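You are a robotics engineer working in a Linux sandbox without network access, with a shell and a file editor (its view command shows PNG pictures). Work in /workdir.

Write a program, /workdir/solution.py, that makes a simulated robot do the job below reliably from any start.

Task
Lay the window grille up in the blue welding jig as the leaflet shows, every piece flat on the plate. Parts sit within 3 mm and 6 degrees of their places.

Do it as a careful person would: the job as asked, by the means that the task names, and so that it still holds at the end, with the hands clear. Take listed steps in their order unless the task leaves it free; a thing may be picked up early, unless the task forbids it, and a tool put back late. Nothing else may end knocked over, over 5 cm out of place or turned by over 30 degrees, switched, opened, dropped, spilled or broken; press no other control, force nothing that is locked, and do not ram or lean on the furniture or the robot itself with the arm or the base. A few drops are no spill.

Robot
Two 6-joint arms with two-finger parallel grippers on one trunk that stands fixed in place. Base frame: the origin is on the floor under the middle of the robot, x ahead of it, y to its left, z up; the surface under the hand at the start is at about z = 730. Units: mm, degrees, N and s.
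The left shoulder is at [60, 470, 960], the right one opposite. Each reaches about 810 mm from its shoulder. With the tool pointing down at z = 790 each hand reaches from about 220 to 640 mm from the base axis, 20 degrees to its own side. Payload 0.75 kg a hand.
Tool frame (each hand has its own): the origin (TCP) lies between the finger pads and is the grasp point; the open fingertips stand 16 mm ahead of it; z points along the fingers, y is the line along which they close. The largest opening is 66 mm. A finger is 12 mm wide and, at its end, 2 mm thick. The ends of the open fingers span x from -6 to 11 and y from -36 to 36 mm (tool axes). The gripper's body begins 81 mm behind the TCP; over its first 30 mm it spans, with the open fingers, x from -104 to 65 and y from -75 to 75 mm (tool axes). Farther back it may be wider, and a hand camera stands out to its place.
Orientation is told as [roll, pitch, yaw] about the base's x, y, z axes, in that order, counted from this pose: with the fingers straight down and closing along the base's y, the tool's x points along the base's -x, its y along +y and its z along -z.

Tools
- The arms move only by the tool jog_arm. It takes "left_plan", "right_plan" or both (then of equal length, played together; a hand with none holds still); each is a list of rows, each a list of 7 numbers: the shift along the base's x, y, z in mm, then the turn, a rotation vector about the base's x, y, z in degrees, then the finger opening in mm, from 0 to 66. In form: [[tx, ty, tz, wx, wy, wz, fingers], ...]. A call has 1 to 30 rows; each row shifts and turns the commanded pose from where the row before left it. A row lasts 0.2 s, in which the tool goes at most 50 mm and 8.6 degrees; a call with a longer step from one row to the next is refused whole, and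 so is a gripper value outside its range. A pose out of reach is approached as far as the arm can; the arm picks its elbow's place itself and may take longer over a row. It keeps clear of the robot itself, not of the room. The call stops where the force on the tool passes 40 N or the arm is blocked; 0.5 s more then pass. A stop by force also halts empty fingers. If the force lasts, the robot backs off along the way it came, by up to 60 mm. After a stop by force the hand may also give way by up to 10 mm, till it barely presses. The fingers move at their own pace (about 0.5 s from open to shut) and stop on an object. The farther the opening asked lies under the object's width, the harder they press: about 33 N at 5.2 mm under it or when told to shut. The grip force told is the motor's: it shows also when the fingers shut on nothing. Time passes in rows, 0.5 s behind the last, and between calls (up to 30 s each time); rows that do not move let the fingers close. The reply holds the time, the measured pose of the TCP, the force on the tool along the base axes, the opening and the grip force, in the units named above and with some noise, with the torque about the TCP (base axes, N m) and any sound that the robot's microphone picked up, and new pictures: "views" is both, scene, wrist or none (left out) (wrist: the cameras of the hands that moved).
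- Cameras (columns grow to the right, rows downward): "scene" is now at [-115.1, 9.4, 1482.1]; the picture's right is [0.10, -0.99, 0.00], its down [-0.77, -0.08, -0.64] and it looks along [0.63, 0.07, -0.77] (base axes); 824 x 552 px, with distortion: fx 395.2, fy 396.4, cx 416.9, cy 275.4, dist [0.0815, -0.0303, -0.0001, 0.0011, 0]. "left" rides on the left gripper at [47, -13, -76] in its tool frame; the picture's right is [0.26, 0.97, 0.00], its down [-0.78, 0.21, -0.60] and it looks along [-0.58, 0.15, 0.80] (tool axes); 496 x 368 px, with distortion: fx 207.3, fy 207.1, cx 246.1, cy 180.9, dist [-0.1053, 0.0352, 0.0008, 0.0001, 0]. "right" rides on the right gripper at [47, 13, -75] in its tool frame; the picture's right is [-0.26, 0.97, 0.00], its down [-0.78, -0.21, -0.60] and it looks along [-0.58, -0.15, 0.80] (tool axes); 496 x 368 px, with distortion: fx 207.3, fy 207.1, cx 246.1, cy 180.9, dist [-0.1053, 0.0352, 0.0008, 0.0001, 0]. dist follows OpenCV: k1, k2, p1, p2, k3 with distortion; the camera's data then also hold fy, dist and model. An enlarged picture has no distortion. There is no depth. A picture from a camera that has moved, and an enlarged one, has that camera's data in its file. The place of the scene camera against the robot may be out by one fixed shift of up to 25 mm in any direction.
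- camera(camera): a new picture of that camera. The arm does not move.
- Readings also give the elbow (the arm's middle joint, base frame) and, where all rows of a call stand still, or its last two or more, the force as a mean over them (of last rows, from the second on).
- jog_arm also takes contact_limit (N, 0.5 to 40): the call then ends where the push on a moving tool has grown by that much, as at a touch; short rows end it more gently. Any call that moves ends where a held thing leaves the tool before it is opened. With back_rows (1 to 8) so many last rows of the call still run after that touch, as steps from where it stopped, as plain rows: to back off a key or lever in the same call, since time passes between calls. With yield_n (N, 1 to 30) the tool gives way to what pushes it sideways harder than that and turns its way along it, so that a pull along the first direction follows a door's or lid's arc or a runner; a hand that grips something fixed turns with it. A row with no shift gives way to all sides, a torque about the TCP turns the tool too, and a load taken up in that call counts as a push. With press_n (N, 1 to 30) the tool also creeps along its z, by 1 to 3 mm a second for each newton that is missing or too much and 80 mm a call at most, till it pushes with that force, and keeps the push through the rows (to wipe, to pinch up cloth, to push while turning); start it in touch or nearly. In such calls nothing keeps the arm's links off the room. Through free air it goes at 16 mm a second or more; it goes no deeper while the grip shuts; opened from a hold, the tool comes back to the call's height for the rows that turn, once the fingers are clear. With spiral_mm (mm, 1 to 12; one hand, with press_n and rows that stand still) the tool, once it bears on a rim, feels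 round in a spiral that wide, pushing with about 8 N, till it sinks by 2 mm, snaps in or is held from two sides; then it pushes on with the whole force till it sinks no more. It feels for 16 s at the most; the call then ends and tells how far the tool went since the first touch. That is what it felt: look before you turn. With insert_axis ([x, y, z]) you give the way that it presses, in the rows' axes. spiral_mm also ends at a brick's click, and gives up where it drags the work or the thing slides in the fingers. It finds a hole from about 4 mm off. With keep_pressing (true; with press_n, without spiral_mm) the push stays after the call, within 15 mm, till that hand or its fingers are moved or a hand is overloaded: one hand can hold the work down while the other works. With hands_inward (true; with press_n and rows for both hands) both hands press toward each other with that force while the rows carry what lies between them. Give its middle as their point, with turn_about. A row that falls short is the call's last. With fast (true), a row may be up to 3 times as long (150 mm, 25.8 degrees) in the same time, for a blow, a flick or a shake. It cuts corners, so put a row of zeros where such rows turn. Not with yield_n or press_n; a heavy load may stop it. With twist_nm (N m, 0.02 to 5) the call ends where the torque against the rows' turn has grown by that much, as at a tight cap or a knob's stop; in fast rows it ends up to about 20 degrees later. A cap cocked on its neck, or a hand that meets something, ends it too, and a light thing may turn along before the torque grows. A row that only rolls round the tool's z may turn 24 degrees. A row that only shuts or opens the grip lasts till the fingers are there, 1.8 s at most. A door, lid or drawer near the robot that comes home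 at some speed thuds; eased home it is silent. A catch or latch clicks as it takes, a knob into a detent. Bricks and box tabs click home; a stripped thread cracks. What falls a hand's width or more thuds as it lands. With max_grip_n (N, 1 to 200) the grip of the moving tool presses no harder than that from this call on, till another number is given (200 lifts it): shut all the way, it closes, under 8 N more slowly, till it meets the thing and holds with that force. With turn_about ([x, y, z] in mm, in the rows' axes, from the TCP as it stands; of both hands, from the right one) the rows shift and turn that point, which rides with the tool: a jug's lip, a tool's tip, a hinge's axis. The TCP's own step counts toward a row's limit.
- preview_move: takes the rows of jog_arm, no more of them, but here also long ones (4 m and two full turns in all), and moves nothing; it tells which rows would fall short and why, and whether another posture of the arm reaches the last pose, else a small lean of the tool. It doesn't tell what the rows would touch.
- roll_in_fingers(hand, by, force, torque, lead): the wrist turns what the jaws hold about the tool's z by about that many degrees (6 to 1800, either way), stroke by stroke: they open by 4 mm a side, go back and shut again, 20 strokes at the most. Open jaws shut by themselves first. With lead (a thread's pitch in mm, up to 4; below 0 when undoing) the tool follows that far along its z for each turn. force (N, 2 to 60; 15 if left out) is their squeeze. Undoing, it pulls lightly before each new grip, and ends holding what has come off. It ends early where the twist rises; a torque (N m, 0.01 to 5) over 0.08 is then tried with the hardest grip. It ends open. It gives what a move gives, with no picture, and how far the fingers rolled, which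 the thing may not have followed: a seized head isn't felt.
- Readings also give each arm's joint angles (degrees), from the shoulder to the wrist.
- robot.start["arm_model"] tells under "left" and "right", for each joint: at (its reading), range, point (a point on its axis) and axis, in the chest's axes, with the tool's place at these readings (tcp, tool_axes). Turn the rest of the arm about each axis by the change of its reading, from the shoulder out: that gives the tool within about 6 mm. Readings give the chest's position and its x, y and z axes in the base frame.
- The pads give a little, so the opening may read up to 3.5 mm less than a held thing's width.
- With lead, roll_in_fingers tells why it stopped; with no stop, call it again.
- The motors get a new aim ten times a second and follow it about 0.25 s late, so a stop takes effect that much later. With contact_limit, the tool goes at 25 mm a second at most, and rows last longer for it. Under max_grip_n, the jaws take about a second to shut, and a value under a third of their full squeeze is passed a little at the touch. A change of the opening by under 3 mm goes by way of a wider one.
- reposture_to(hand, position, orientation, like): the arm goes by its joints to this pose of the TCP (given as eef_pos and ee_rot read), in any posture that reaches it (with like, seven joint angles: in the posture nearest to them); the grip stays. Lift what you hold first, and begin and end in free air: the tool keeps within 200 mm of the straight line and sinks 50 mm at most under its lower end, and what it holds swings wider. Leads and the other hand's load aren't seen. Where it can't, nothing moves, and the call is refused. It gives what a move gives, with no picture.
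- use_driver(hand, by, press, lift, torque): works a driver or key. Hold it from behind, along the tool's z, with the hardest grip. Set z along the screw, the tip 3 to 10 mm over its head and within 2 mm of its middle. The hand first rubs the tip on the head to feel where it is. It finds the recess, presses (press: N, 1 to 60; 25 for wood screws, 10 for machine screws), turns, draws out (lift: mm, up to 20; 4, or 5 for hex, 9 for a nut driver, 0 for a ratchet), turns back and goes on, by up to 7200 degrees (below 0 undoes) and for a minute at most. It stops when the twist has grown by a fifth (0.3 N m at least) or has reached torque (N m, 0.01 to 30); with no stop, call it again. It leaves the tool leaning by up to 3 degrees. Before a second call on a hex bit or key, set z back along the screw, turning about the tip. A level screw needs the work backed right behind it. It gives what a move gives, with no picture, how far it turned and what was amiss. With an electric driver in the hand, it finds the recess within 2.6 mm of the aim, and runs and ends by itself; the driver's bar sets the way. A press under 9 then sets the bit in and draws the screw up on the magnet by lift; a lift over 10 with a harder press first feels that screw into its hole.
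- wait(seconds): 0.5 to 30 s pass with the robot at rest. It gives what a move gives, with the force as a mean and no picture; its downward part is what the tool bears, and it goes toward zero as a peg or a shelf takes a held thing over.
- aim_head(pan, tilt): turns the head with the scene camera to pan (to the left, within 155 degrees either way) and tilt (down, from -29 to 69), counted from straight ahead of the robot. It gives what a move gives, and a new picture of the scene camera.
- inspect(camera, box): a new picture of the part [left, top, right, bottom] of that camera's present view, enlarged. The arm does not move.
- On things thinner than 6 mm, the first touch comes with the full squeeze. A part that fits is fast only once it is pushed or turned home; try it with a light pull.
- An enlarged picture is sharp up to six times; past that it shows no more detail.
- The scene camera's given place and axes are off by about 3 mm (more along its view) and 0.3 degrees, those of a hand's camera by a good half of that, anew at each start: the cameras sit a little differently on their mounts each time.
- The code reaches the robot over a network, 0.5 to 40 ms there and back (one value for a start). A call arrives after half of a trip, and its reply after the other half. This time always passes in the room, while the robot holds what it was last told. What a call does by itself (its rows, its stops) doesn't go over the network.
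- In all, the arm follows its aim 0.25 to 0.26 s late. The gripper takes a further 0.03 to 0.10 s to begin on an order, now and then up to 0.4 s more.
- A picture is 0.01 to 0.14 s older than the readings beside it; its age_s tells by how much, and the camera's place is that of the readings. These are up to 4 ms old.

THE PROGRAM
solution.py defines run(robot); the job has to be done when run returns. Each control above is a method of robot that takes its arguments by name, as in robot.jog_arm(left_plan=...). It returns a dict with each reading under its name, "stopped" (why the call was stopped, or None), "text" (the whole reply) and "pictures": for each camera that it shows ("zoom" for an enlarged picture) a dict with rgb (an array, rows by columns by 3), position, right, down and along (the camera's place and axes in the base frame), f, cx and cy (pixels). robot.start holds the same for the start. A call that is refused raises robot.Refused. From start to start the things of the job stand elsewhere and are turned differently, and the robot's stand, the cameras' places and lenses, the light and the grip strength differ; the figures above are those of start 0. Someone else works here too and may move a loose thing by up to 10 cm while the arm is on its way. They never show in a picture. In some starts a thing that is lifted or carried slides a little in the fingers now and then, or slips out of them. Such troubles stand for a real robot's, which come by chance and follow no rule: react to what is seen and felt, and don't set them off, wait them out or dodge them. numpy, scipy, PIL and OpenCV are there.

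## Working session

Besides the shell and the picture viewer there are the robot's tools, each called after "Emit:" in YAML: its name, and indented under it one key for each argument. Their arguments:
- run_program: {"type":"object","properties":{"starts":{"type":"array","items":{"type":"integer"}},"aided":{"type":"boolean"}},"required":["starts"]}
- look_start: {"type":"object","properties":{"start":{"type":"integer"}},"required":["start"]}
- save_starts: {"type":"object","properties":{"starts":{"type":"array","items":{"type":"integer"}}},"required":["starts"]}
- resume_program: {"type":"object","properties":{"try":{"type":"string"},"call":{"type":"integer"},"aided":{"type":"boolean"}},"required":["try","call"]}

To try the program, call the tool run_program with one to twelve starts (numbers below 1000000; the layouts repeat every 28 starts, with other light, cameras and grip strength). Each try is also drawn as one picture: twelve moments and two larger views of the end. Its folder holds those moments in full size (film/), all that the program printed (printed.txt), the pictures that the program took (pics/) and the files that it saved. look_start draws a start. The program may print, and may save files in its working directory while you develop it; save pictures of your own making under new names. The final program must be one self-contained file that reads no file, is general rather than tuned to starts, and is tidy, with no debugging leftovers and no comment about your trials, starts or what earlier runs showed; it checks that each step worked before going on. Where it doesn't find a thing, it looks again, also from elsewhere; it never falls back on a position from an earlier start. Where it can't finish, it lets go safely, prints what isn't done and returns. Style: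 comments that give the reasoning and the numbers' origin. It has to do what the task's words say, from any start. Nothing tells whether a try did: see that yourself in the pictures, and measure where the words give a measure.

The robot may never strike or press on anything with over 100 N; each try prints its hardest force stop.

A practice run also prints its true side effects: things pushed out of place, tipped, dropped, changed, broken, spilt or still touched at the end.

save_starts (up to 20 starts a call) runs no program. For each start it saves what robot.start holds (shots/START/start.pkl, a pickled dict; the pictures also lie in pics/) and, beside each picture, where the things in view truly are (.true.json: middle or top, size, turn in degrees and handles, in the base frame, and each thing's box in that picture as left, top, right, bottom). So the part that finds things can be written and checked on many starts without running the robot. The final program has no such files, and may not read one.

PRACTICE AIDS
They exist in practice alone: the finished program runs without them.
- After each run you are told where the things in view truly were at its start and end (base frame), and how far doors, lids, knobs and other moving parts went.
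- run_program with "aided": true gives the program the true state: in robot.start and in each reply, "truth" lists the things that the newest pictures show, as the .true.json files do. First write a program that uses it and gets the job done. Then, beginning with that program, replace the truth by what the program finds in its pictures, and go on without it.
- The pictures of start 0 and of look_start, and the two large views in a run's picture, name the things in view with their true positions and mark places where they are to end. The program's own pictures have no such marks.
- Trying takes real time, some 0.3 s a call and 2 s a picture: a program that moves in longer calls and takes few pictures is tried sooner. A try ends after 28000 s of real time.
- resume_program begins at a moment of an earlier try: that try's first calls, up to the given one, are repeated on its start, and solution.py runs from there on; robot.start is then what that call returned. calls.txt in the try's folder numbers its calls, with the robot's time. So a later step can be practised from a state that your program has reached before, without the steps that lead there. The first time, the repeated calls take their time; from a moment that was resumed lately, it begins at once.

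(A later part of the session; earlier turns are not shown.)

```bash
cd /workdir && cat src/55_planning.py
```

```text
# ----------------------------------------------------------------------------------------------
# Planning: where each part belongs, how it can be held, and what hand and arm can get at.
# ----------------------------------------------------------------------------------------------

# Choices are made by cost. An easy grasp costs about 1 and one at the edge of the reach about 5.
RELAY = 6.0                              # to put a part down on the way and take it up again
RAKE = 3.0                               # to draw a part nearer first
HOOK = 4.0                               # the opening of fingers that rake


class Part:
    def __init__(self, kind, pose):
        self.kind, self.pose = kind, kind.upright(pose)
        self.failures = 0
        self.sure = True                     # whether it has lain untouched since it was last found
        self.judged = False                  # whether a hand's camera has measured it in the jig

    @property
    def frame(self):
        """Its frame, or for a tube on its side the one that a quarter turn sets upright."""
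        frames = self.pose @ np.array([turn(x=angle) for angle in (0, 90, -90)[:3 if self.kind.is_tube else 1]])
        return frames[np.argmax(frames[:, 2, 2])]

    @property
    def on_side(self):
        """Whether it has to be turned over before it fits."""
        return tilt(self.pose) > 45

    @property
    def on_edge(self):
        """Whether it stands so that it has to be pushed over first."""
        return tilt(self.frame) > (39 if self.kind.is_tube else 60)

    def whim(self, shape):
        """Random costs, so that what has failed is not tried again in just the same way."""
        return min(self.failures, 3) * 2 * RANDOM.random(shape)


def dipped(place, way, angle):
    """The pose tilted so that the side toward this direction is the lower one."""
    return nudged(place, np.r_[0, 0, 0, angle * np.cross([0, 0, 1], way)])


class Slot:
    """A part's place in the jig's frame, and the ways into it, each a row of poses.

    The arm is good to 1.5 mm and the slots leave 0.5 mm, so the jig itself has to guide the part.
    """

    def __init__(self, kind, x, y, yaw, sides):
        self.kind, self.place = kind, shift(x, y, 10) @ turn(z=yaw)
        self.ways = np.array([self.way(unit(np.array([*side, 0.0]))) for side in sides])
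        # A part that stands no farther off the plate is past the pins' tops or the tubes' round edges.
        self.depth = 5.5 if kind.is_tube else 17
        # The direction in which the jig leaves it more play than the task does.
        self.free = self.place[:3, 0] if kind.is_mitred else np.array([0, kind is SQUARE, 0])

    def way(self, side):
        if self.kind is LONG:
            # Down over the chamfers of the blocks, which lead it in.
            steps = [(1.5, 16, 0), (1.5, 9, 0), (1.5, 1, 0)]
        elif self.kind is SHORT:
            # Outside its place the gap between the mitres is wider. It dips into the gap there, just
            # over the blocks, and as it comes in the mitres centre it.
            steps = [(5, 24, 0), (5, 15, 0), (1.8, 13.5, 0), (1.5, 1, 0)]
        elif self.kind is BAR:
            # One end goes in first and is pushed up to the frame, so that the other end passes too.
            steps = [(-3, 19.5, 4.5), (3, 18.5, 4.5), (2.5, 14.5, 0), (0.5, 13.5, 0), (0.5, 1, 0)]
        else:
            # Likewise a ring: its low side is pushed into the corner, and it is levelled there,
            # 7.5 mm deep, where the fingers are still clear of the tubes. It drops the rest.
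            steps = [(-3.5, 19.5, 12), (3.5, 18, 12), (2.5, 13, 0), (0, 12.5, 0)]
        return [shift(*(along * side + [0, 0, up])) @ dipped(self.place, side, angle) for along, up, angle in steps]

    def misfit(self, jig, pose):
        """How far a part is from its place, in mm, in degrees, and in mm that it stands off the plate."""
        local = inv(jig @ self.place) @ self.kind.upright(pose)
        turned = 0 if self.kind.is_round else min(abs(heading(local @ spin)) for spin in self.kind.spins)
        return norm(local[:2, 3]), turned, carry(local, self.kind.shape.points)[:, 2].max() - 10

    def holds(self, jig, part):
        """The task allows 3 mm and 6 degrees; the rest is kept back for the errors of seeing."""
        return part.kind is self.kind and np.all(np.less(self.misfit(jig, part.pose), (2.5, 5, 1.8)))


# The leaflet's picture from above, with the places measured between the jig's pins and blocks.
SLOTS = ([Slot(LONG, 0, j * 89.5, 90 - j * 90, [(0, j)]) for j in (-1, 1)]
         + [Slot(SHORT, i * 109.8, 0, -i * 90, [(i, 0)]) for i in (-1, 1)]
         + [Slot(BAR, i * 36.56, 0, 90, [(0, -1), (0, 1)]) for i in (-1, 1)]
         + [Slot(SQUARE, i * 73.15, 0, 45, [(-1, 0), (1, 0)]) for i in (-1, 1)]
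         + [Slot(HOOP, i * 73.15, j * 53, 0, [(-1, j), (1, j)]) for i, j in SIGNS]
         + [Slot(OVAL, 0, j * 39.7, 90, [(-1, j), (1, j)]) for j in (-1, 1)])


class Grasps:
    """The ways to hold a kind of part, as poses of the tool in the part's frame.

    Far parts need a slanting hand. A lean about the closing line leaves the part as it lies; a roll
    across it, a pinch on a ring's wall or a hold off the middle is only good for fetching it nearer.
    Only plain grasps can lay a part in the jig.
    """

    def __init__(self, kind):
        if kind.is_tube:
            sites = [(shift(x) @ turn(z=yaw), 20, x == 0, abs(x) / 8) for x in range(-60, 61, 20) for yaw in (0, 180)]
        else:
            a, b = kind.shape.points[:, :2].max(0) - 1
            angles = np.radians(np.arange(0, 180, 22.5) if kind is OVAL else [90])
            sites = [(np.eye(4), kind.width, True, 0)] + [
                (shift(a * np.cos(t), b * np.sin(t))
                 @ turn(z=yaw + np.degrees(np.arctan2(a * np.sin(t), b * np.cos(t)))), 2, False, 4)
                for t in angles for yaw in (-90, 90)]
        table = []
        for (site, width, plain, cost), lean, roll in itertools.product(sites, range(-25, 56, 5), range(-20, 21, 5)):
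            if roll and width > 20:
                continue
            sine, cosine = np.sin(np.radians(roll)), np.cos(np.radians(roll))
            corner = 5 * abs(np.sin(np.radians(lean)))             # how much lower a tip's corner is than its middle
            if roll:
                # The lower finger comes down beside the part, and then on to the floor. The upper one has
                # to pass the part's far edge by 7 mm and to reach some way down behind it. With more
                # than 20 degrees of roll the part stays gripped by its edges, and drops out.
                low, holds = 2 + corner, []
                for room, extra in ((7, 5), (4, 7)):
                    opening = (width + room) * cosine + (20 - low) * abs(sine) + 7
                    tip = np.array([0, np.sign(roll) * (opening / 2 * cosine - width / 2 - room),
                                    low - 10 + opening / 2 * abs(sine)])
                    holds.append((tip, opening, extra + (roll / 12) ** 2))
            else:
                depths = ((13, 0), (8, 1)) if kind.is_tube else ((10, 0), (7, 2))
                holds = [(np.array([0, 0, 10 - depth]), min(width + room, OPEN), extra + more)
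                         for depth, extra in depths for room, more in ((15, 0), (8, 3))]
            for tip, opening, extra in holds:
                # As the fingers shut, the part rolls till it lies flat between them.
                hand, height = turn(y=-lean) @ DOWN @ shift(*-TIP), tip[2] * cosine - tip[1] * sine
                # With the hand's camera low the view is poor, and the hand is near the bench.
                table.append((site @ shift(*tip) @ turn(x=roll) @ hand, site @ shift(z=height) @ hand, 10 - height,
                              opening, width, bool(roll), plain and not roll and lean < 50,
                              cost + extra + ((lean + 5) / 28) ** 2))
        (self.poses, self.shut, self.depths, self.openings, self.widths, self.rolled, self.plain,
         self.costs) = map(np.array, zip(*table))


GRASPS = {kind: Grasps(kind) for kind in KINDS}


def strain(q):
    """What a posture costs: one near a limit leaves no room to correct, and beyond it is none."""
    room = leeway(q)
    return np.where(room > 0, (np.maximum(38 - q[..., 2], 0) / 13) ** 2 + 1 / (0.3 + 0.5 * abs(room)), np.inf)


def blade_points():
    """Points all over the last 31 mm of one finger, close enough not to miss a ring's wall."""
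    tip, root = np.array(FINGER_SECTIONS[:2], float)
    return np.array([[x, y, z] for share in (0, 0.1, 0.2, 0.3, 0.45, 0.6, 0.8, 1)
                     for z, x0, x1, y0, y1 in [tip + share * (root - tip)]
                     for x in np.linspace(x0, x1, 4) for y in (y0, y1)])


class Ground:
    """The height of the bench and of all that lies on it, for each square millimetre."""

    CORNER = np.array([100, -750])
    BLADE = blade_points()
    BULK = np.concatenate([a + np.outer(np.linspace(0, 1, 7), b - a) for a, b, _, _ in PALM.edges
                           if min(a[2], b[2]) > -90])

    def __init__(self, jig, board, parts):
        self.table, self.middle = board[2, 3] - SLAB, board[1, 3]
        self.heights = np.full((850, 1500), self.table, np.float32)
        self.heights[:70] += 130                                   # the robot's own platform
        solids = [carry(pose, shape.points) for shape, pose in placed(BOARD, board) + placed(JIG, jig)]
        for part in parts:
            pieces = part.kind.shape.solids
            if part.kind.is_tube:                                  # in slices, as it may slope
                cuts = np.linspace(-1, 1, 13) * pieces[0][:, 0].max()
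                pieces = [np.clip(pieces[0], (a, -10, -10), (b, 10, 10)) for a, b in zip(cuts, cuts[1:])]
            solids += [carry(part.pose, piece) for piece in pieces]
        for solid in sorted(solids, key=lambda solid: solid[:, 2].max()):
            self.paint(solid, solid[:, 2].max())
        self.widened = {}

    def paint(self, points, z):
        outline = cv2.convexHull(np.rint(8 * (points[:, 1::-1] - self.CORNER[::-1])).astype(np.int32))
        cv2.fillConvexPoly(self.heights, outline, float(z), shift=3)

    def spans(self, points):
        """Which points are over the table, which reaches 190 mm past the board's left end and 270 past its right."""
        return abs(points[..., 1] - self.middle + 40) < 665

    def under(self, points, margin):
        """The greatest height within a margin of each point."""
        if margin not in self.widened:
            disc = cv2.getStructuringElement(cv2.MORPH_ELLIPSE, (2 * margin + 1,) * 2)
            self.widened[margin] = cv2.dilate(self.heights, disc)
        cells = np.clip(np.rint(points[..., :2] - self.CORNER), 0, np.array(self.heights.shape) - 1).astype(int)
        return self.widened[margin][cells[..., 0], cells[..., 1]]

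    @classmethod
    def blades(cls, tools, openings):
        blade = cls.BLADE + np.multiply.outer(np.broadcast_to(openings, len(tools)), [[0, 0.5, 0]])
        return carry(tools, np.concatenate([blade, blade * [1, -1, 1]], 1))

    def admits(self, tools, openings, margin=2):
        """Whether a hand that comes straight down to each of these poses stays clear of everything."""
        blades, bulk = self.blades(tools, openings), carry(tools, self.BULK)
        return ((blades[..., 2] > self.under(blades, margin) + 1).all(1)
                & (bulk[..., 2] > self.under(bulk, 12) + 5).all(1))


def cheapest(costs, check):
    """The index of the lowest cost that passes a dearer check, or None."""
    order = np.argsort(costs, axis=None)[:np.isfinite(costs).sum()]
    for i in range(0, len(order), 200):
        index = np.unravel_index(order[i:i + 200], costs.shape)
        passed = np.flatnonzero(check(*index))
        if len(passed):
            return tuple(k[passed[0]] for k in index)
    return None


def laying_costs(arm, slot, jig, grasps, ground, eye, graze=0):
    """What it costs to lay a part in a slot, for each of its spins, the slot's ways and these grasps.

    The fingertips may graze what is under them by so many mm; the soft arm just stays that much higher.
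    """
    tools = (jig @ slot.ways)[None, :, :, None] @ (slot.kind.spins[:, None] @ grasps)[:, None, None]
    costs = strain(arm.solve(tools)).max(2)
    # Levelling swings the wrist away from the low side. Toward the shoulder, that would turn it back.
    outward = unit(tools[:, :, 0, :, :2, 3] - SHOULDERS[arm.side][:2])
    sides = unit((jig @ slot.ways)[:, 1, :2, 3] - (jig @ slot.ways)[:, 0, :2, 3] + 1e-6)
    costs += 1.5 * np.maximum((outward * sides[:, None]).sum(-1), 0) * (not slot.kind.is_mitred)
    if slot.kind.is_tube:
        # Only the scene camera, at eye, can tell where a tube's ends are.
        ends = carry(inv(grasps), corners(np.array([-1, 1]) * (slot.kind.shape.radius - 8), [0], [10]))
        eyes = np.repeat(carry(inv(tools[:, :, 0]), eye[None]), 2, -2)
        hidden = PALM.hides(np.broadcast_to(ends, eyes.shape).reshape(-1, 3), eyes.reshape(-1, 3), 0)
        costs += 2.5 * hidden.reshape(*costs.shape, 2).all(-1)
    index = np.nonzero(np.isfinite(costs))
    for step, room in ((1, 0), (-1, 8)):
        clear = ground.admits(shift(z=graze) @ tools[:, :, step][index], slot.kind.width + room, 1)
        costs[tuple(k[~clear] for k in index)] = np.inf
    return costs


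def best_pick(arm, part, ground, onward):
    """The cheapest grasp of a part, given what each will cost later: cost, its number, the tool's pose."""
    grasps = GRASPS[part.kind]
    tools = part.frame @ part.kind.spins[:, None] @ grasps.poses
    costs = strain(arm.solve(tools)) + grasps.costs + onward + part.whim(tools.shape[:2])
    index = cheapest(costs, lambda spin, grasp: ground.admits(tools[spin, grasp], grasps.openings[grasp]))
    return (np.inf, None, None) if index is None else (costs[index], index[1], tools[index])


def hooks(arm, part, ground):
    """The cheapest ways to get the shut fingertips into a ring or behind a tube: each with its cost, its
    offset along the part, the level direction back to the hand, and the tool's pose."""
    kind, found = part.kind, []
    table = list(itertools.product(range(-6, 46, 3), (0, 15, *range(24, 58, 3)), (11, 7, 4)))
    hands = np.array([shift(beyond, 0, 10 - depth) @ turn(y=-slant) @ DOWN @ shift(*-TIP) for beyond, slant, depth in table])
    extras = np.array([beyond / 40 + (slant / 45) ** 2 + (11 - depth) ** 2 / 8 for beyond, slant, depth in table])
    last = kind.shape.radius - (25 if kind.is_mitred else 10)
    offsets = np.outer((-1, 1), np.arange(30, last, 20)).ravel() if kind.is_tube else [0]
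    across = unit(part.frame[:2, 1 if kind.is_tube else 2])
    for offset, yaw in itertools.product(offsets, range(0, 360, 15)):
        site = shift(*carry(part.pose, (offset, 0, 0))) @ turn(z=yaw)
        # At more than 45 degrees to a flat side the fingertips would slide along it.
        if abs(site[:2, 0] @ across) > 0.7 or not (kind.is_tube or part.on_edge):
            tools = site @ hands
            costs = strain(arm.solve(tools)) + extras + part.whim(len(tools))
            best = cheapest(costs, lambda i: ground.admits(tools[i], HOOK, 3))
            found += [] if best is None else [(costs[best], offset, -site[:3, 0], tools[best])]
    return sorted(found, key=lambda hook: hook[0])[:10]


def best_rake(arm, part, ground, others, onward):
    """The cheapest way to draw a part nearer, as with a rake; others is the ground without it.

    That takes no exact aim and allows more slant than a grasp. Gives the cost, with that of the grasp
    that is to follow, and the tool's first and last pose.
    """
    edges = carry(part.pose, np.linspace(*part.kind.shape.edges[:, :2].swapaxes(0, 1), 14).reshape(-1, 3))
    passable, best = np.maximum(others.under(edges, 4), part.pose[2, 3] - 5), (np.inf, None, None)
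    for cost, offset, back, start in hooks(arm, part, ground):
        for length in range(15, 151, 15):
            # As it comes nearer the hand rights itself, or the wrist would run out of bend.
            move, righting = shift(*length * back), min(length / 6, tilt(start)) * np.cross(back, [0, 0, 1])
            end = move @ nudged(start @ shift(*TIP), np.r_[0, 0, 0, righting]) @ shift(*-TIP)
            if offset:
                # A tube swings round its farther end.
                pivot, site = carry(part.pose, [(-np.sign(offset) * part.kind.shape.radius, 0, 0), (offset, 0, 0)])
                move = shift(*pivot) @ turn(z=swing(site - pivot, site + length * back - pivot)) @ shift(*-pivot)
            swept = carry(move, edges)
            if not (np.all(others.under(swept, 4) <= passable) and np.all(others.spans(swept) & (swept[:, 0] > 260))
                    and leeway(arm.solve(end)) > 0 and others.admits(end[None], HOOK)):
                break
            if length % 30 == 0:
                drawn = Part(part.kind, shift(*(move @ part.pose)[:3, 3]) @ turn(z=heading(move @ part.frame)))
                # Where no grasp follows, a long pull at least makes the next rake easier.
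                total = RAKE + cost + min(best_pick(arm, drawn, others, onward)[0] + length / 100, 30 - length / 30)
                best = min(best, (total, start, end), key=lambda rake: rake[0])
    return best


def tipped_over(kind, grasp):
    """For a tube that was taken up on its side: the ways to hold it over the spot where it is to lie.

    The hand cannot lie flat, so it sets the tube on its edge, 38 degrees short of the quarter turn.
    That is 7 degrees past the balance and keeps the palm some 15 mm off the bench.
    """
    side = np.sign(grasp[1, 3])
    return shift(0, -10 * side, -8.5) @ turn(x=38 * side) @ shift(0, 10 * side, 10) @ kind.flips @ grasp


def free_spots(kind, ground, board, jig, count):
    """Random level poses where a part would lie steady and touch nothing, and what each costs."""
    # The table reaches 110 mm in front of the board and 190 mm past its left end; 80 mm past its
    # right end lies a cloth.
    low, high = np.array([250, board[1, 3] - 490]), np.array([750, board[1, 3] + 600])
    places = np.r_[RANDOM.uniform(low, high - (110, 0), (16000, 2)), carry(jig, RANDOM.uniform(-70, 70, (4000, 3)))[:, :2]]
    poses = flat_poses(*places.T, 0, heading(jig) + 15 * RANDOM.integers(24, size=len(places)))
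    a, b = kind.shape.points[:, :2].max(0)
    feet = ground.under(carry(poses, corners((-0.7 * a, 0, 0.7 * a), (-b - 4, b + 4), [0])), 0)
    poses[:, 2, 3] = feet.min(1) + 10
    poses = poses[(np.ptp(feet, axis=1) < 1) & (feet.min(1) < jig[2, 3] + 1)]
    grid = corners(np.linspace(-a, a, int(a / 4) + 2), np.linspace(-b, b, int(b / 4) + 2), [0])
    points = carry(poses, grid[norm(grid[:, :2] / (a, b), axis=1) < (1.05 if kind in (HOOP, OVAL) else 2)])
    level = poses[:, 2, 3] - 10
    good = (ground.under(points, 6).max(1) < level + 1) & ((points[..., :2] > low) & (points[..., :2] < high)).all((1, 2))
    costs = 1.5 * (ground.under(points, 20).max(1) > level + 1) + 1.0 * (level > jig[2, 3] - 1)
    chosen = RANDOM.permutation(np.flatnonzero(good))[:count]
    return poses[chosen], costs[chosen]
```

```bash
cd /workdir && cat src/10_geometry.py src/20_shapes.py; cat dev/tail.py
```

```text
import itertools
from functools import partial

import cv2
import numpy as np
from scipy import ndimage
from scipy.spatial import ConvexHull
from scipy.spatial.transform import Rotation

inv = np.linalg.inv
norm = np.linalg.norm


# ----------------------------------------------------------------------------------------------
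# Poses: 4 x 4 matrices in mm; angles in degrees.
# ----------------------------------------------------------------------------------------------

def shift(x=0.0, y=0.0, z=0.0):
    pose = np.eye(4)
    pose[:3, 3] = x, y, z
    return pose


def turn(x=0.0, y=0.0, z=0.0):
    """The pose that turns by this rotation vector."""
    pose = np.eye(4)
    pose[:3, :3] = cv2.Rodrigues(np.radians(np.array([x, y, z], float)))[0]
    return pose


def motion(v):
    """A shift and a rotation vector, six numbers, as a pose."""
    return shift(*v[:3]) @ turn(*v[3:])


def numbers(pose):
    """The reverse of motion()."""
    return np.r_[pose[:3, 3], Rotation.from_matrix(pose[:3, :3]).as_rotvec(degrees=True)]


def nudged(pose, v):
    """The pose shifted along, and turned in its place about, the outer frame's axes."""
    return shift(*(pose[:3, 3] + v[:3])) @ turn(*v[3:]) @ shift(*-pose[:3, 3]) @ pose


def gap(start, end):
    """The six numbers with which nudged() takes start to end."""
    return np.r_[end[:3, 3] - start[:3, 3], numbers(end @ inv(start))[3:]]


def carry(pose, points):
    """Points taken through a pose, or through a stack of poses."""
    points = np.asarray(points, float)
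    if pose.ndim == 2:
        return points @ pose[:3, :3].T + pose[:3, 3]
    return points @ pose[..., :3, :3].swapaxes(-1, -2) + pose[..., None, :3, 3]


def heading(pose):
    return np.degrees(np.arctan2(pose[1, 0], pose[0, 0]))


def swing(was, now):
    """The angle, seen from above, from one direction to another."""
    return np.angle(complex(*now[:2]) / complex(*was[:2]), deg=True)


def tilt(pose):
    return np.degrees(np.arccos(np.clip(abs(pose[2, 2]), 0, 1)))


def unit(v):
    return v / np.maximum(norm(v, axis=-1, keepdims=True), 1e-9)


def corners(x, y, z):
    return np.array(list(itertools.product(x, y, z)), float)


# ----------------------------------------------------------------------------------------------
# Shapes. The sizes were measured in enlarged pictures of the parts, the jig and the gripper.
# ----------------------------------------------------------------------------------------------

class Shape:
    """A rigid thing: convex solids that hide what lies behind them, and edges that may show.

    An edge is its two ends and the normals of the two faces that meet in it.
    """

    def __init__(self, solids, edges=None, creases=True):
        hulls = [ConvexHull(points) for points in solids]
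        self.solids = [hull.points[hull.vertices] for hull in hulls]
        self.points = np.concatenate(self.solids)
        self.radius = norm(self.points, axis=1).max()
        faces = [np.unique(hull.equations.round(5), axis=0) for hull in hulls]
        most = max(map(len, faces))
        self.planes = np.array([np.resize(face, (most, 4)) for face in faces])
        if edges is None:
            edges = [[*hull.points[np.delete(hull.simplices[i], k)], *hull.equations[[i, j], :3]]
                     for hull in hulls for i, others in enumerate(hull.neighbors)
                     for k, j in enumerate(others) if i < j]
        edges = np.array(edges, float)
        bend = np.degrees(np.arccos(np.clip((edges[:, 2] * edges[:, 3]).sum(1), -1, 1)))
        self.edges, bend = edges[bend > 1], bend[bend > 1]
        # How surely an edge shows where it is no outline: a chamfer's often does not, a facet's never.
        self.sharp = creases * np.select([bend > 50, bend > 40], [1, 0.35])

    def hides(self, points, eye, margin):
        """Which points (in the shape's own frame) cannot be seen from the eye, or each from its own."""
        rays = unit(eye - points)
        near = np.flatnonzero(norm(np.cross(points, rays), axis=1) < self.radius + 2)
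        hidden = np.zeros(len(points), bool)
        at_point, at_eye = (np.moveaxis(self.planes[..., :3] @ ends.T, -1, 0) + self.planes[..., 3] - margin
                            for ends in (points[near], eye[near] if eye.ndim > 1 else eye[None]))
        cross = at_point / (at_point - at_eye + 1e-12)
        enter = np.where(at_point > 0, np.where(at_eye > 0, 2, cross), 0).max(-1)
        leave = np.where(at_eye > 0, cross, 1).min(-1)
        hidden[near] = (enter < leave).any(-1)
        return hidden


def tube_shape(length, mitred):
    """Along x; a mitred tube has its long side at +y. Its round edges look like chamfers of 1.25 mm."""
    def ends(section):
        reach = np.outer(length / 2 - mitred * (10 - section[:, 1]), [1, 0, 0])
        return section - reach, section + reach

    solids = [np.concatenate(ends(np.r_[corners([0], (-10, 10), (-8.75, 8.75)), corners([0], (-8.75, 8.75), (-10, 10))]))]
    # The bore's edges at the ends keep the outline from being mistaken for them.
    mouths = [[mouth[i - 1], mouth[i], unit(np.array([sign, -mitred, 0])), -unit((mouth[i - 1] + mouth[i]) * [0, 1, 1])]
              for sign, mouth in zip((-1, 1), ends(np.c_[np.zeros(4), square(8.5)])) for i in range(4)]
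    return Shape(solids, np.r_[Shape(solids).edges, mouths])


def ring_shape(outer, inner):
    """A strip 20 mm high between two anticlockwise outlines."""
    up, solids, edges = np.array([0, 0, 1.0]), [], []
    loops = [np.c_[outline, np.zeros(len(outline))] for outline in (outer, inner)]
    for i in range(len(outer)):
        solids.append([loop[k] + up * z for loop in loops for k in (i - 1, i) for z in (-10, 10)])
        for loop, out in zip(loops, (1, -1)):
            before, a, b = loop[i - 2], loop[i - 1], loop[i]
            wall = out * unit(np.cross(b - a, up))
            edges += [[a + up * z, b + up * z, wall, np.sign(z) * up] for z in (-10, 10)]
            edges.append([a - up * 10, a + up * 10, wall, out * unit(np.cross(a - before, up))])
    return Shape(solids, edges)


def ellipse(a, b, count=40):
    angles = np.arange(count) * 2 * np.pi / count
    return np.c_[a * np.cos(angles), b * np.sin(angles)]


def square(half):
    return np.array([[1, 1], [-1, 1], [-1, -1], [1, -1]]) * half


def box_shape(x, y, z):
    return Shape([corners(x, y, z)])


def pin_shape(radius, height):
    rings = [(1, 0), (1, height - radius), (0.8, height - 0.4 * radius), (0.35, height - 0.06 * radius)]
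    return Shape([np.concatenate([np.c_[ellipse(radius * k, radius * k, 10), np.full(10, z)]
                                  for k, z in rings])])


class Kind:
    """A sort of part. Its frame is in its middle, with z up when it lies as it has to."""

    def __init__(self, name, count, shape, width, spins, rolls=(0, 180)):
        self.name, self.count, self.shape, self.width = name, count, shape, width
        self.is_tube = width == 20
        self.is_mitred = self.is_tube and len(spins) == 1
        self.is_round = len(spins) > 4
        self.spins = np.array([turn(z=angle) for angle in spins])
        self.flips = np.array([turn(y=angle) if self.is_mitred else turn(x=angle) for angle in rolls])
        self.body = [(shape, np.eye(4))]

    def upright(self, pose):
        """Of the poses that look the same, the one whose z points up the most."""
        alike = pose @ self.flips
        return alike[np.argmax(alike[:, 2, 2])]


LONG = Kind("long mitred tube", 2, tube_shape(238.3, True), 20, [0])
SHORT = Kind("short mitred tube", 2, tube_shape(197.3, True), 20, [0])
BAR = Kind("square-cut tube", 2, tube_shape(157, False), 20, [0, 180], (0, 90, 180, 270))
SQUARE = Kind("brass square", 2, ring_shape(square(18.7), square(17)), 38, [0, 90, 180, 270])
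HOOP = Kind("round hoop", 4, ring_shape(ellipse(25.85, 25.85), ellipse(24, 24)), 52, range(0, 360, 15))
OVAL = Kind("brass oval", 2, ring_shape(ellipse(38.85, 25.85), ellipse(37, 24)), 52, [0, 180])
KINDS = [LONG, SHORT, BAR, SQUARE, HOOP, OVAL]           # in the order of the leaflet's steps

# The jig's frame is in the middle of the plate's top, with x along its long side. Plate and job
# board are each 12 mm thick; the board's frame is in the middle of its top.
SLAB = 12.0
SIGNS = list(itertools.product((-1, 1), (-1, 1)))
PLATE = Shape([np.r_[corners((-145, 145), (-125, 125), (-SLAB, -1)),
                     corners((-144.2, 144.2), (-124.2, 124.2), [0])]])
BLOCK = Shape([np.r_[corners((-18, 18), (-7, 7), (0, 8)), corners((-14, 14), (-3, 3), [12])]])
STOP_PIN, SQUARE_PIN = pin_shape(2.5, 8.2), pin_shape(2.0, 7.3)
BLOCK_PLACES = ([shift(i * 98.2, j * 107.05) for i, j in SIGNS]
                + [shift(i * 127.4, j * 77.9) @ turn(z=90) for i, j in SIGNS])
JIG = ([(PLATE, np.eye(4))] + [(BLOCK, place) for place in BLOCK_PLACES]
       + [(STOP_PIN, shift(i * x, j * 76.4)) for i, j in SIGNS for x in (23.6, 49.5, 96.75)]
       + [(SQUARE_PIN, shift(i * 73.1, j * 18.57)) for i, j in SIGNS])
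BOARD_HALF = np.array([430.0, 200.0])
BOARD = [(box_shape((-430, 430), (-200, 200), (-SLAB, 0)), np.eye(4))]

# One finger in the tool's frame, with y counted outward from its gripping face: a pointed blade
# on a thick root. Each row is a section: its z, then its span in x and in y.
FINGER_SECTIONS = [(16, -0.7, 9.3, 0, 1.4), (-15, -11.3, 15.5, 2.9, 15), (-38, -18, 19, 5, 20),
                   (-48, -19, 29, 6, 24.5), (-81, -21, 21, 7, 25)]
FINGER_SOLIDS = {side: [np.concatenate([corners((x0, x1), (side * y0, side * y1), [z]) for z, x0, x1, y0, y1 in rows])
                        for rows in (FINGER_SECTIONS[:2], FINGER_SECTIONS[1:3], FINGER_SECTIONS[2:])]
                 for side in (-1, 1)}
FINGERS = {side: Shape(solids) for side, solids in FINGER_SOLIDS.items()}
BLADES = {side: Shape(solids[:1], creases=False) for side, solids in FINGER_SOLIDS.items()}
TIP = np.array([4.3, 0.0, 16.0])                          # midway between the fingertips
# The rest of the hand: the fingers' rail, the bracket at -x, the camera at +x and the wrist.
PALM = Shape([corners((-32, 32), (-75, 75), (-115, -81)), corners((-104, 0), (-28, 28), (-150, -81)),
              corners((32, 65), (-26, 26), (-100, -68)), corners((-38, 38), (-38, 38), (-235, -115))])
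LINK = box_shape((-30, 330), (-38, 38), (-38, 38))


def placed(body, pose):
    """A body (a list of shapes with their poses) moved as a whole."""
    return [(shape, pose @ place) for shape, place in body]


def finger_body(opening, shapes=FINGERS):
    return [(shapes[side], shift(y=side * opening / 2)) for side in (-1, 1)]


# ======== development only ========
import pickle, io, base64, time, traceback, sys
np.set_printoptions(suppress=True,precision=1,linewidth=220,floatmode='fixed',sign=' ')
class D: troubles=0; n=0; t=0; truth={}; f=None; fits=[]; job=None; pic=0; save=True; last=None
def log(*a):
    if D.f is None: D.f=open('dev.txt','w')
    print('[%d %.0fs]'%(D.n,D.t),*a,file=D.f,flush=True)
class Proxy:
    def __init__(s,r): s.r=r; s.start=r.start; s.Refused=r.Refused
    def __getattr__(s,name):
        f=getattr(s.r,name)
        def call(**k):
            r=f(**k); D.n+=1; D.t=r.get('time',D.t); D.last=r
            if r.get('stopped'): log('STOPPED',name,r['stopped'])
            if 'sound' in r or 'thud' in r.get('text',''): log('SOUND',[l for l in r['text'].split('\n') if 'sound' in l or 'thud' in l])
            if r.get('truth'): D.truth=r['truth']
            return r
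        return call
def short(k): return {'long mitred tube':'LONG','short mitred tube':'SHORT','square-cut tube':'BAR','brass square':'SQUARE','round hoop':'HOOP','brass oval':'OVAL'}[k.name]
def where(p): return '%s(%.0f,%.0f,%.0f y%.0f t%.0f)'%(short(p.kind),*p.pose[:3,3],heading(p.pose),tilt(p.pose))
_fit=Fit.__init__
def fit_init(s,*a,**k):
    _fit(s,*a,**k); D.fits.append(s); del D.fits[:-30]
Fit.__init__=fit_init
def snap(label,fit):
    log('   fit',label,'s',np.round(np.array(fit.supports)*100).astype(int),'seen %.0f'%fit.seen,'d',gap(fit.guess,fit.pose),'sd',np.sqrt(np.diag(fit.covariance)),'#%d'%D.pic)
    if not D.save: return
    ims=[]
    for v in fit.views:
        im=v.rgb[:,:,::-1].copy(); k=736/im.shape[0] if im.shape[1]<900 else 1; im=cv2.resize(im,None,fx=k,fy=k,interpolation=cv2.INTER_CUBIC)
        p,t=v.marks(fit.body,fit.pose,2.5)
        if len(p):
            for u in (v.pixels(carry(fit.pose,p))+.5)*k-.5: cv2.circle(im,(int(u[0]*8),int(u[1]*8)),9,(0,0,255),-1,cv2.LINE_AA,3)
        ims.append(im[:736] if len(fit.views)>1 else im)
    cv2.imwrite('f%03d.jpg'%D.pic,np.hstack(ims),[1,85])
    if KEEP: pickle.dump([dict(rgb=v.rgb,f=v.f,cx=v.centre[0],cy=v.centre[1],pose=v.pose) for v in fit.views]+[fit.guess,fit.doubt,fit.pose],open('f%03d.pkl'%D.pic,'wb'))
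    D.pic+=1
def wrap(cls,name,before=None,after=None):
    f=getattr(cls,name)
    def g(s,*a,**k):
        if before: before(s,*a,**k)
        r=f(s,*a,**k)
        if after: after(s,r,*a,**k)
        return r
    setattr(cls,name,g)
class Pk(pickle.Pickler):
    def persistent_id(s,o):
        if isinstance(o,Proxy): return 'robot'
        if isinstance(o,Kind): return 'k%d'%KINDS.index(o)
        if isinstance(o,Slot): return 's%d'%SLOTS.index(o)
        if isinstance(o,type) and o.__name__ in('Job','Arm','Part','Head'): return 'c'+o.__name__
def load(b,robot):
    class U(pickle.Unpickler):
        def persistent_load(s,i): return robot if i=='robot' else KINDS[int(i[1:])] if i[0]=='k' else SLOTS[int(i[1:])] if i[0]=='s' else globals()[i[1:]]
    return U(io.BytesIO(b)).load()
def checkpoint(job,*a,**k):
    with open('ck%d.pkl'%D.n,'wb') as f: Pk(f).dump(job)
    log('checkpoint')
_tr=Trouble.__init__
def tr_init(s,*a):
    _tr(s,*a); log('TROUBLE',*a)
    if D.fits: snap('last',D.fits[-1])
    D.troubles+=1
    if D.troubles>MAX_TROUBLES: raise KeyboardInterrupt
Trouble.__init__=tr_init
def best_recent(body):
    fs=[]
    for f in D.fits[::-1]:
        if f.body is not body or f.views is not D.fits[-1].views: break
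        fs.append(f)
    return fs
_play=play
def play(plans):
    _play(plans)
    with open('lag.txt','a') as f:
        for a in plans: print(D.n,sys._getframe(1).f_code.co_name,a.side,0 if a.part is None else 1,*np.round(np.r_[a.q,joints(a.side,a.command)-a.q,a.slack,D.last[a.side+'_wrist_force']],2),file=f)
wrap(Job,'advance',before=checkpoint)
wrap(Job,'survey',after=lambda j,r,*a:log('survey jig',numbers(j.jig),len(j.parts),' '.join(where(p) for p in j.loose_parts()),'empty',len(j.empty_slots())))
wrap(Job,'calibrate',after=lambda j,r,a:log('calibrated',a.side,a.errors,gap(a.told_mount,a.mount)[:3]))
def pick_before(j,a,p,n,t):
    g=GRASPS[p.kind]; R=g.poses[n]
    log('PICK',a.side,where(p),'roll %.0f lean %.0f w%d open %.0f tip'%(np.degrees(np.arcsin(R[2,1])),np.degrees(np.arctan2(R[2,0],-R[2,2])),g.widths[n],g.openings[n]),carry(R,TIP),'q',a.solve(t))
wrap(Job,'pick',before=pick_before)
def home_before(a,goal,low):
    if a.part is None: snap('before grasp',D.fits[-1])
    D.goal=goal
wrap(Arm,'home_in',before=home_before)
wrap(Arm,'slide',after=lambda a,r,*g,**k:log('   slide',len(g),'miss',a.miss(g[-1]),'F',np.array(D.last[a.side+'_wrist_force']),'w',a.width) if VERBOSE else None)
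wrap(Arm,'travel',after=lambda a,r,g,z:log('   travel miss',a.miss(g)) if VERBOSE else None)
wrap(Arm,'fingers',after=lambda a,r,o:log('   fingers',o,'->',a.width,'grip',D.last[a.side+'_grip_force']))
def mg_after(j,r,a,views,d):
    snap('grasp',max(best_recent(a.part.kind.body),key=worth)); log('   tip in part',carry(a.grasp,TIP),'roll %.1f lean %.1f'%(np.degrees(np.arcsin(a.grasp[2,1])),np.degrees(np.arctan2(a.grasp[2,0],-a.grasp[2,2]))))
wrap(Job,'measure_grasp',after=mg_after)
wrap(Job,"look_at_jig",after=lambda j,r,a,**k:log('   jig: hand s%.2f seen %.0f'%(D.fits[-1].support,D.fits[-1].seen),'arm-world',gap(j.jig,r[0]),'jig',numbers(j.jig)[[0,1,5]]))
def lay_before(j,a,slot,way): D.part=a.part; log('LAY',a.side,short(slot.kind),slot.place[:2,3],'side',unit(way[1,:2,3]-slot.place[:2,3]),'q',a.solve(j.jig@way[0]@a.grasp))
def lay_after(j,r,a,slot,way):
    for f in best_recent(slot.kind.body)[::-1]: snap('laid',f)
    log('RESULT',short(slot.kind),'ok' if slot.holds(j.jig,D.part) else 'BAD',np.array(slot.misfit(j.jig,D.part.pose)),(inv(j.jig)@D.part.pose)[:3,3]-slot.place[:3,3])
    if not slot.holds(j.jig,D.part) and STOP_ON_BAD: raise KeyboardInterrupt
wrap(Job,'lay',before=lay_before,after=lay_after)
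wrap(Job,'look_closer',before=lambda j,p,s:log('CLOSER',where(p)),after=lambda j,r,p,s:(snap('closer',max(best_recent(s.kind.body),key=worth)),log('RESULT closer',short(s.kind),'ok' if s.holds(j.jig,p) else 'BAD',np.array(s.misfit(j.jig,p.pose)))))
def sv_before(j,*a): D.slotfits=[]
def sv_after(j,r,*a): log('   slots',np.round(np.array(D.slotfits)*100).astype(int))
_fi2=Fit.__init__
def fit_init2(s,body,guess,doubt,views,**k):
    _fi2(s,body,guess,doubt,views,**k)
    if doubt is IN_SLOT and len(views)==1: D.slotfits.append(s.support)
Fit.__init__=fit_init2
wrap(Job,'survey',before=sv_before,after=sv_after)
wrap(Job,'in_hand',after=lambda j,r,a:log('   in hand: off',gap(D.way[-1],r[1]),'top %.1f'%(carry(r[1],a.part.kind.shape.points)[:,2].max()-20)))
wrap(Job,'lead_in',before=lambda j,a,s,w:setattr(D,'way',w),after=lambda j,r,*a:log('LEAD',r))
def pd_before(j,a,*r): D.part=a.part; log('PUTTING',a.side,'roll %.0f'%np.degrees(np.arcsin(a.grasp[2,1])))
wrap(Job,'put_down',before=pd_before,after=lambda j,r,*a:log('PUT',where(D.part)))
wrap(Job,'move_jig',before=lambda j,g:(checkpoint(j),log('MOVE JIG',numbers(j.jig),numbers(g))),after=lambda j,r,g:log('moved',numbers(j.jig)))
wrap(Job,'jig_is_at',after=lambda j,r,p:log('   jig at',numbers(p)) if j.arms[0].opening==0 and j.arms[1].opening==0 else None)
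def run(robot):
    rb=Proxy(robot); t0=time.time()
    try:
        if STATE:
            job=load(base64.b64decode(STATE),rb); D.n=FROM; [p.__dict__.setdefault('judged',p not in job.loose_parts()) for p in job.parts]; [(a.__dict__.setdefault('extra',0),a.__dict__.setdefault('calibrated',True)) for a in job.arms]
        else: job=Job(rb)
        D.job=job
        ENTRY(job)
    except KeyboardInterrupt: print('stopped on bad')
    except Exception: log(traceback.format_exc()); print(traceback.format_exc()[-200:])
    print('calls',D.n,'time %.0f real %.0f'%(D.t,time.time()-t0))
MAX_TROUBLES=16; STATE=None; FROM=0; VERBOSE=True; KEEP=True; STOP_ON_BAD=False
ENTRY=lambda job: job.work()
wrap(Job,'rake',before=lambda j,a,p,s,e:log('PICK RAKE',a.side,where(p),'slant %.0f pull'%tilt(s),gap(s,e)[:2],'tip',carry(inv(p.pose)@s,TIP),'q',a.solve(s)))
wrap(Job,'snug',before=lambda j,a,s:log('PICK SNUG',np.array(s.misfit(j.jig,D.part.pose))))
```

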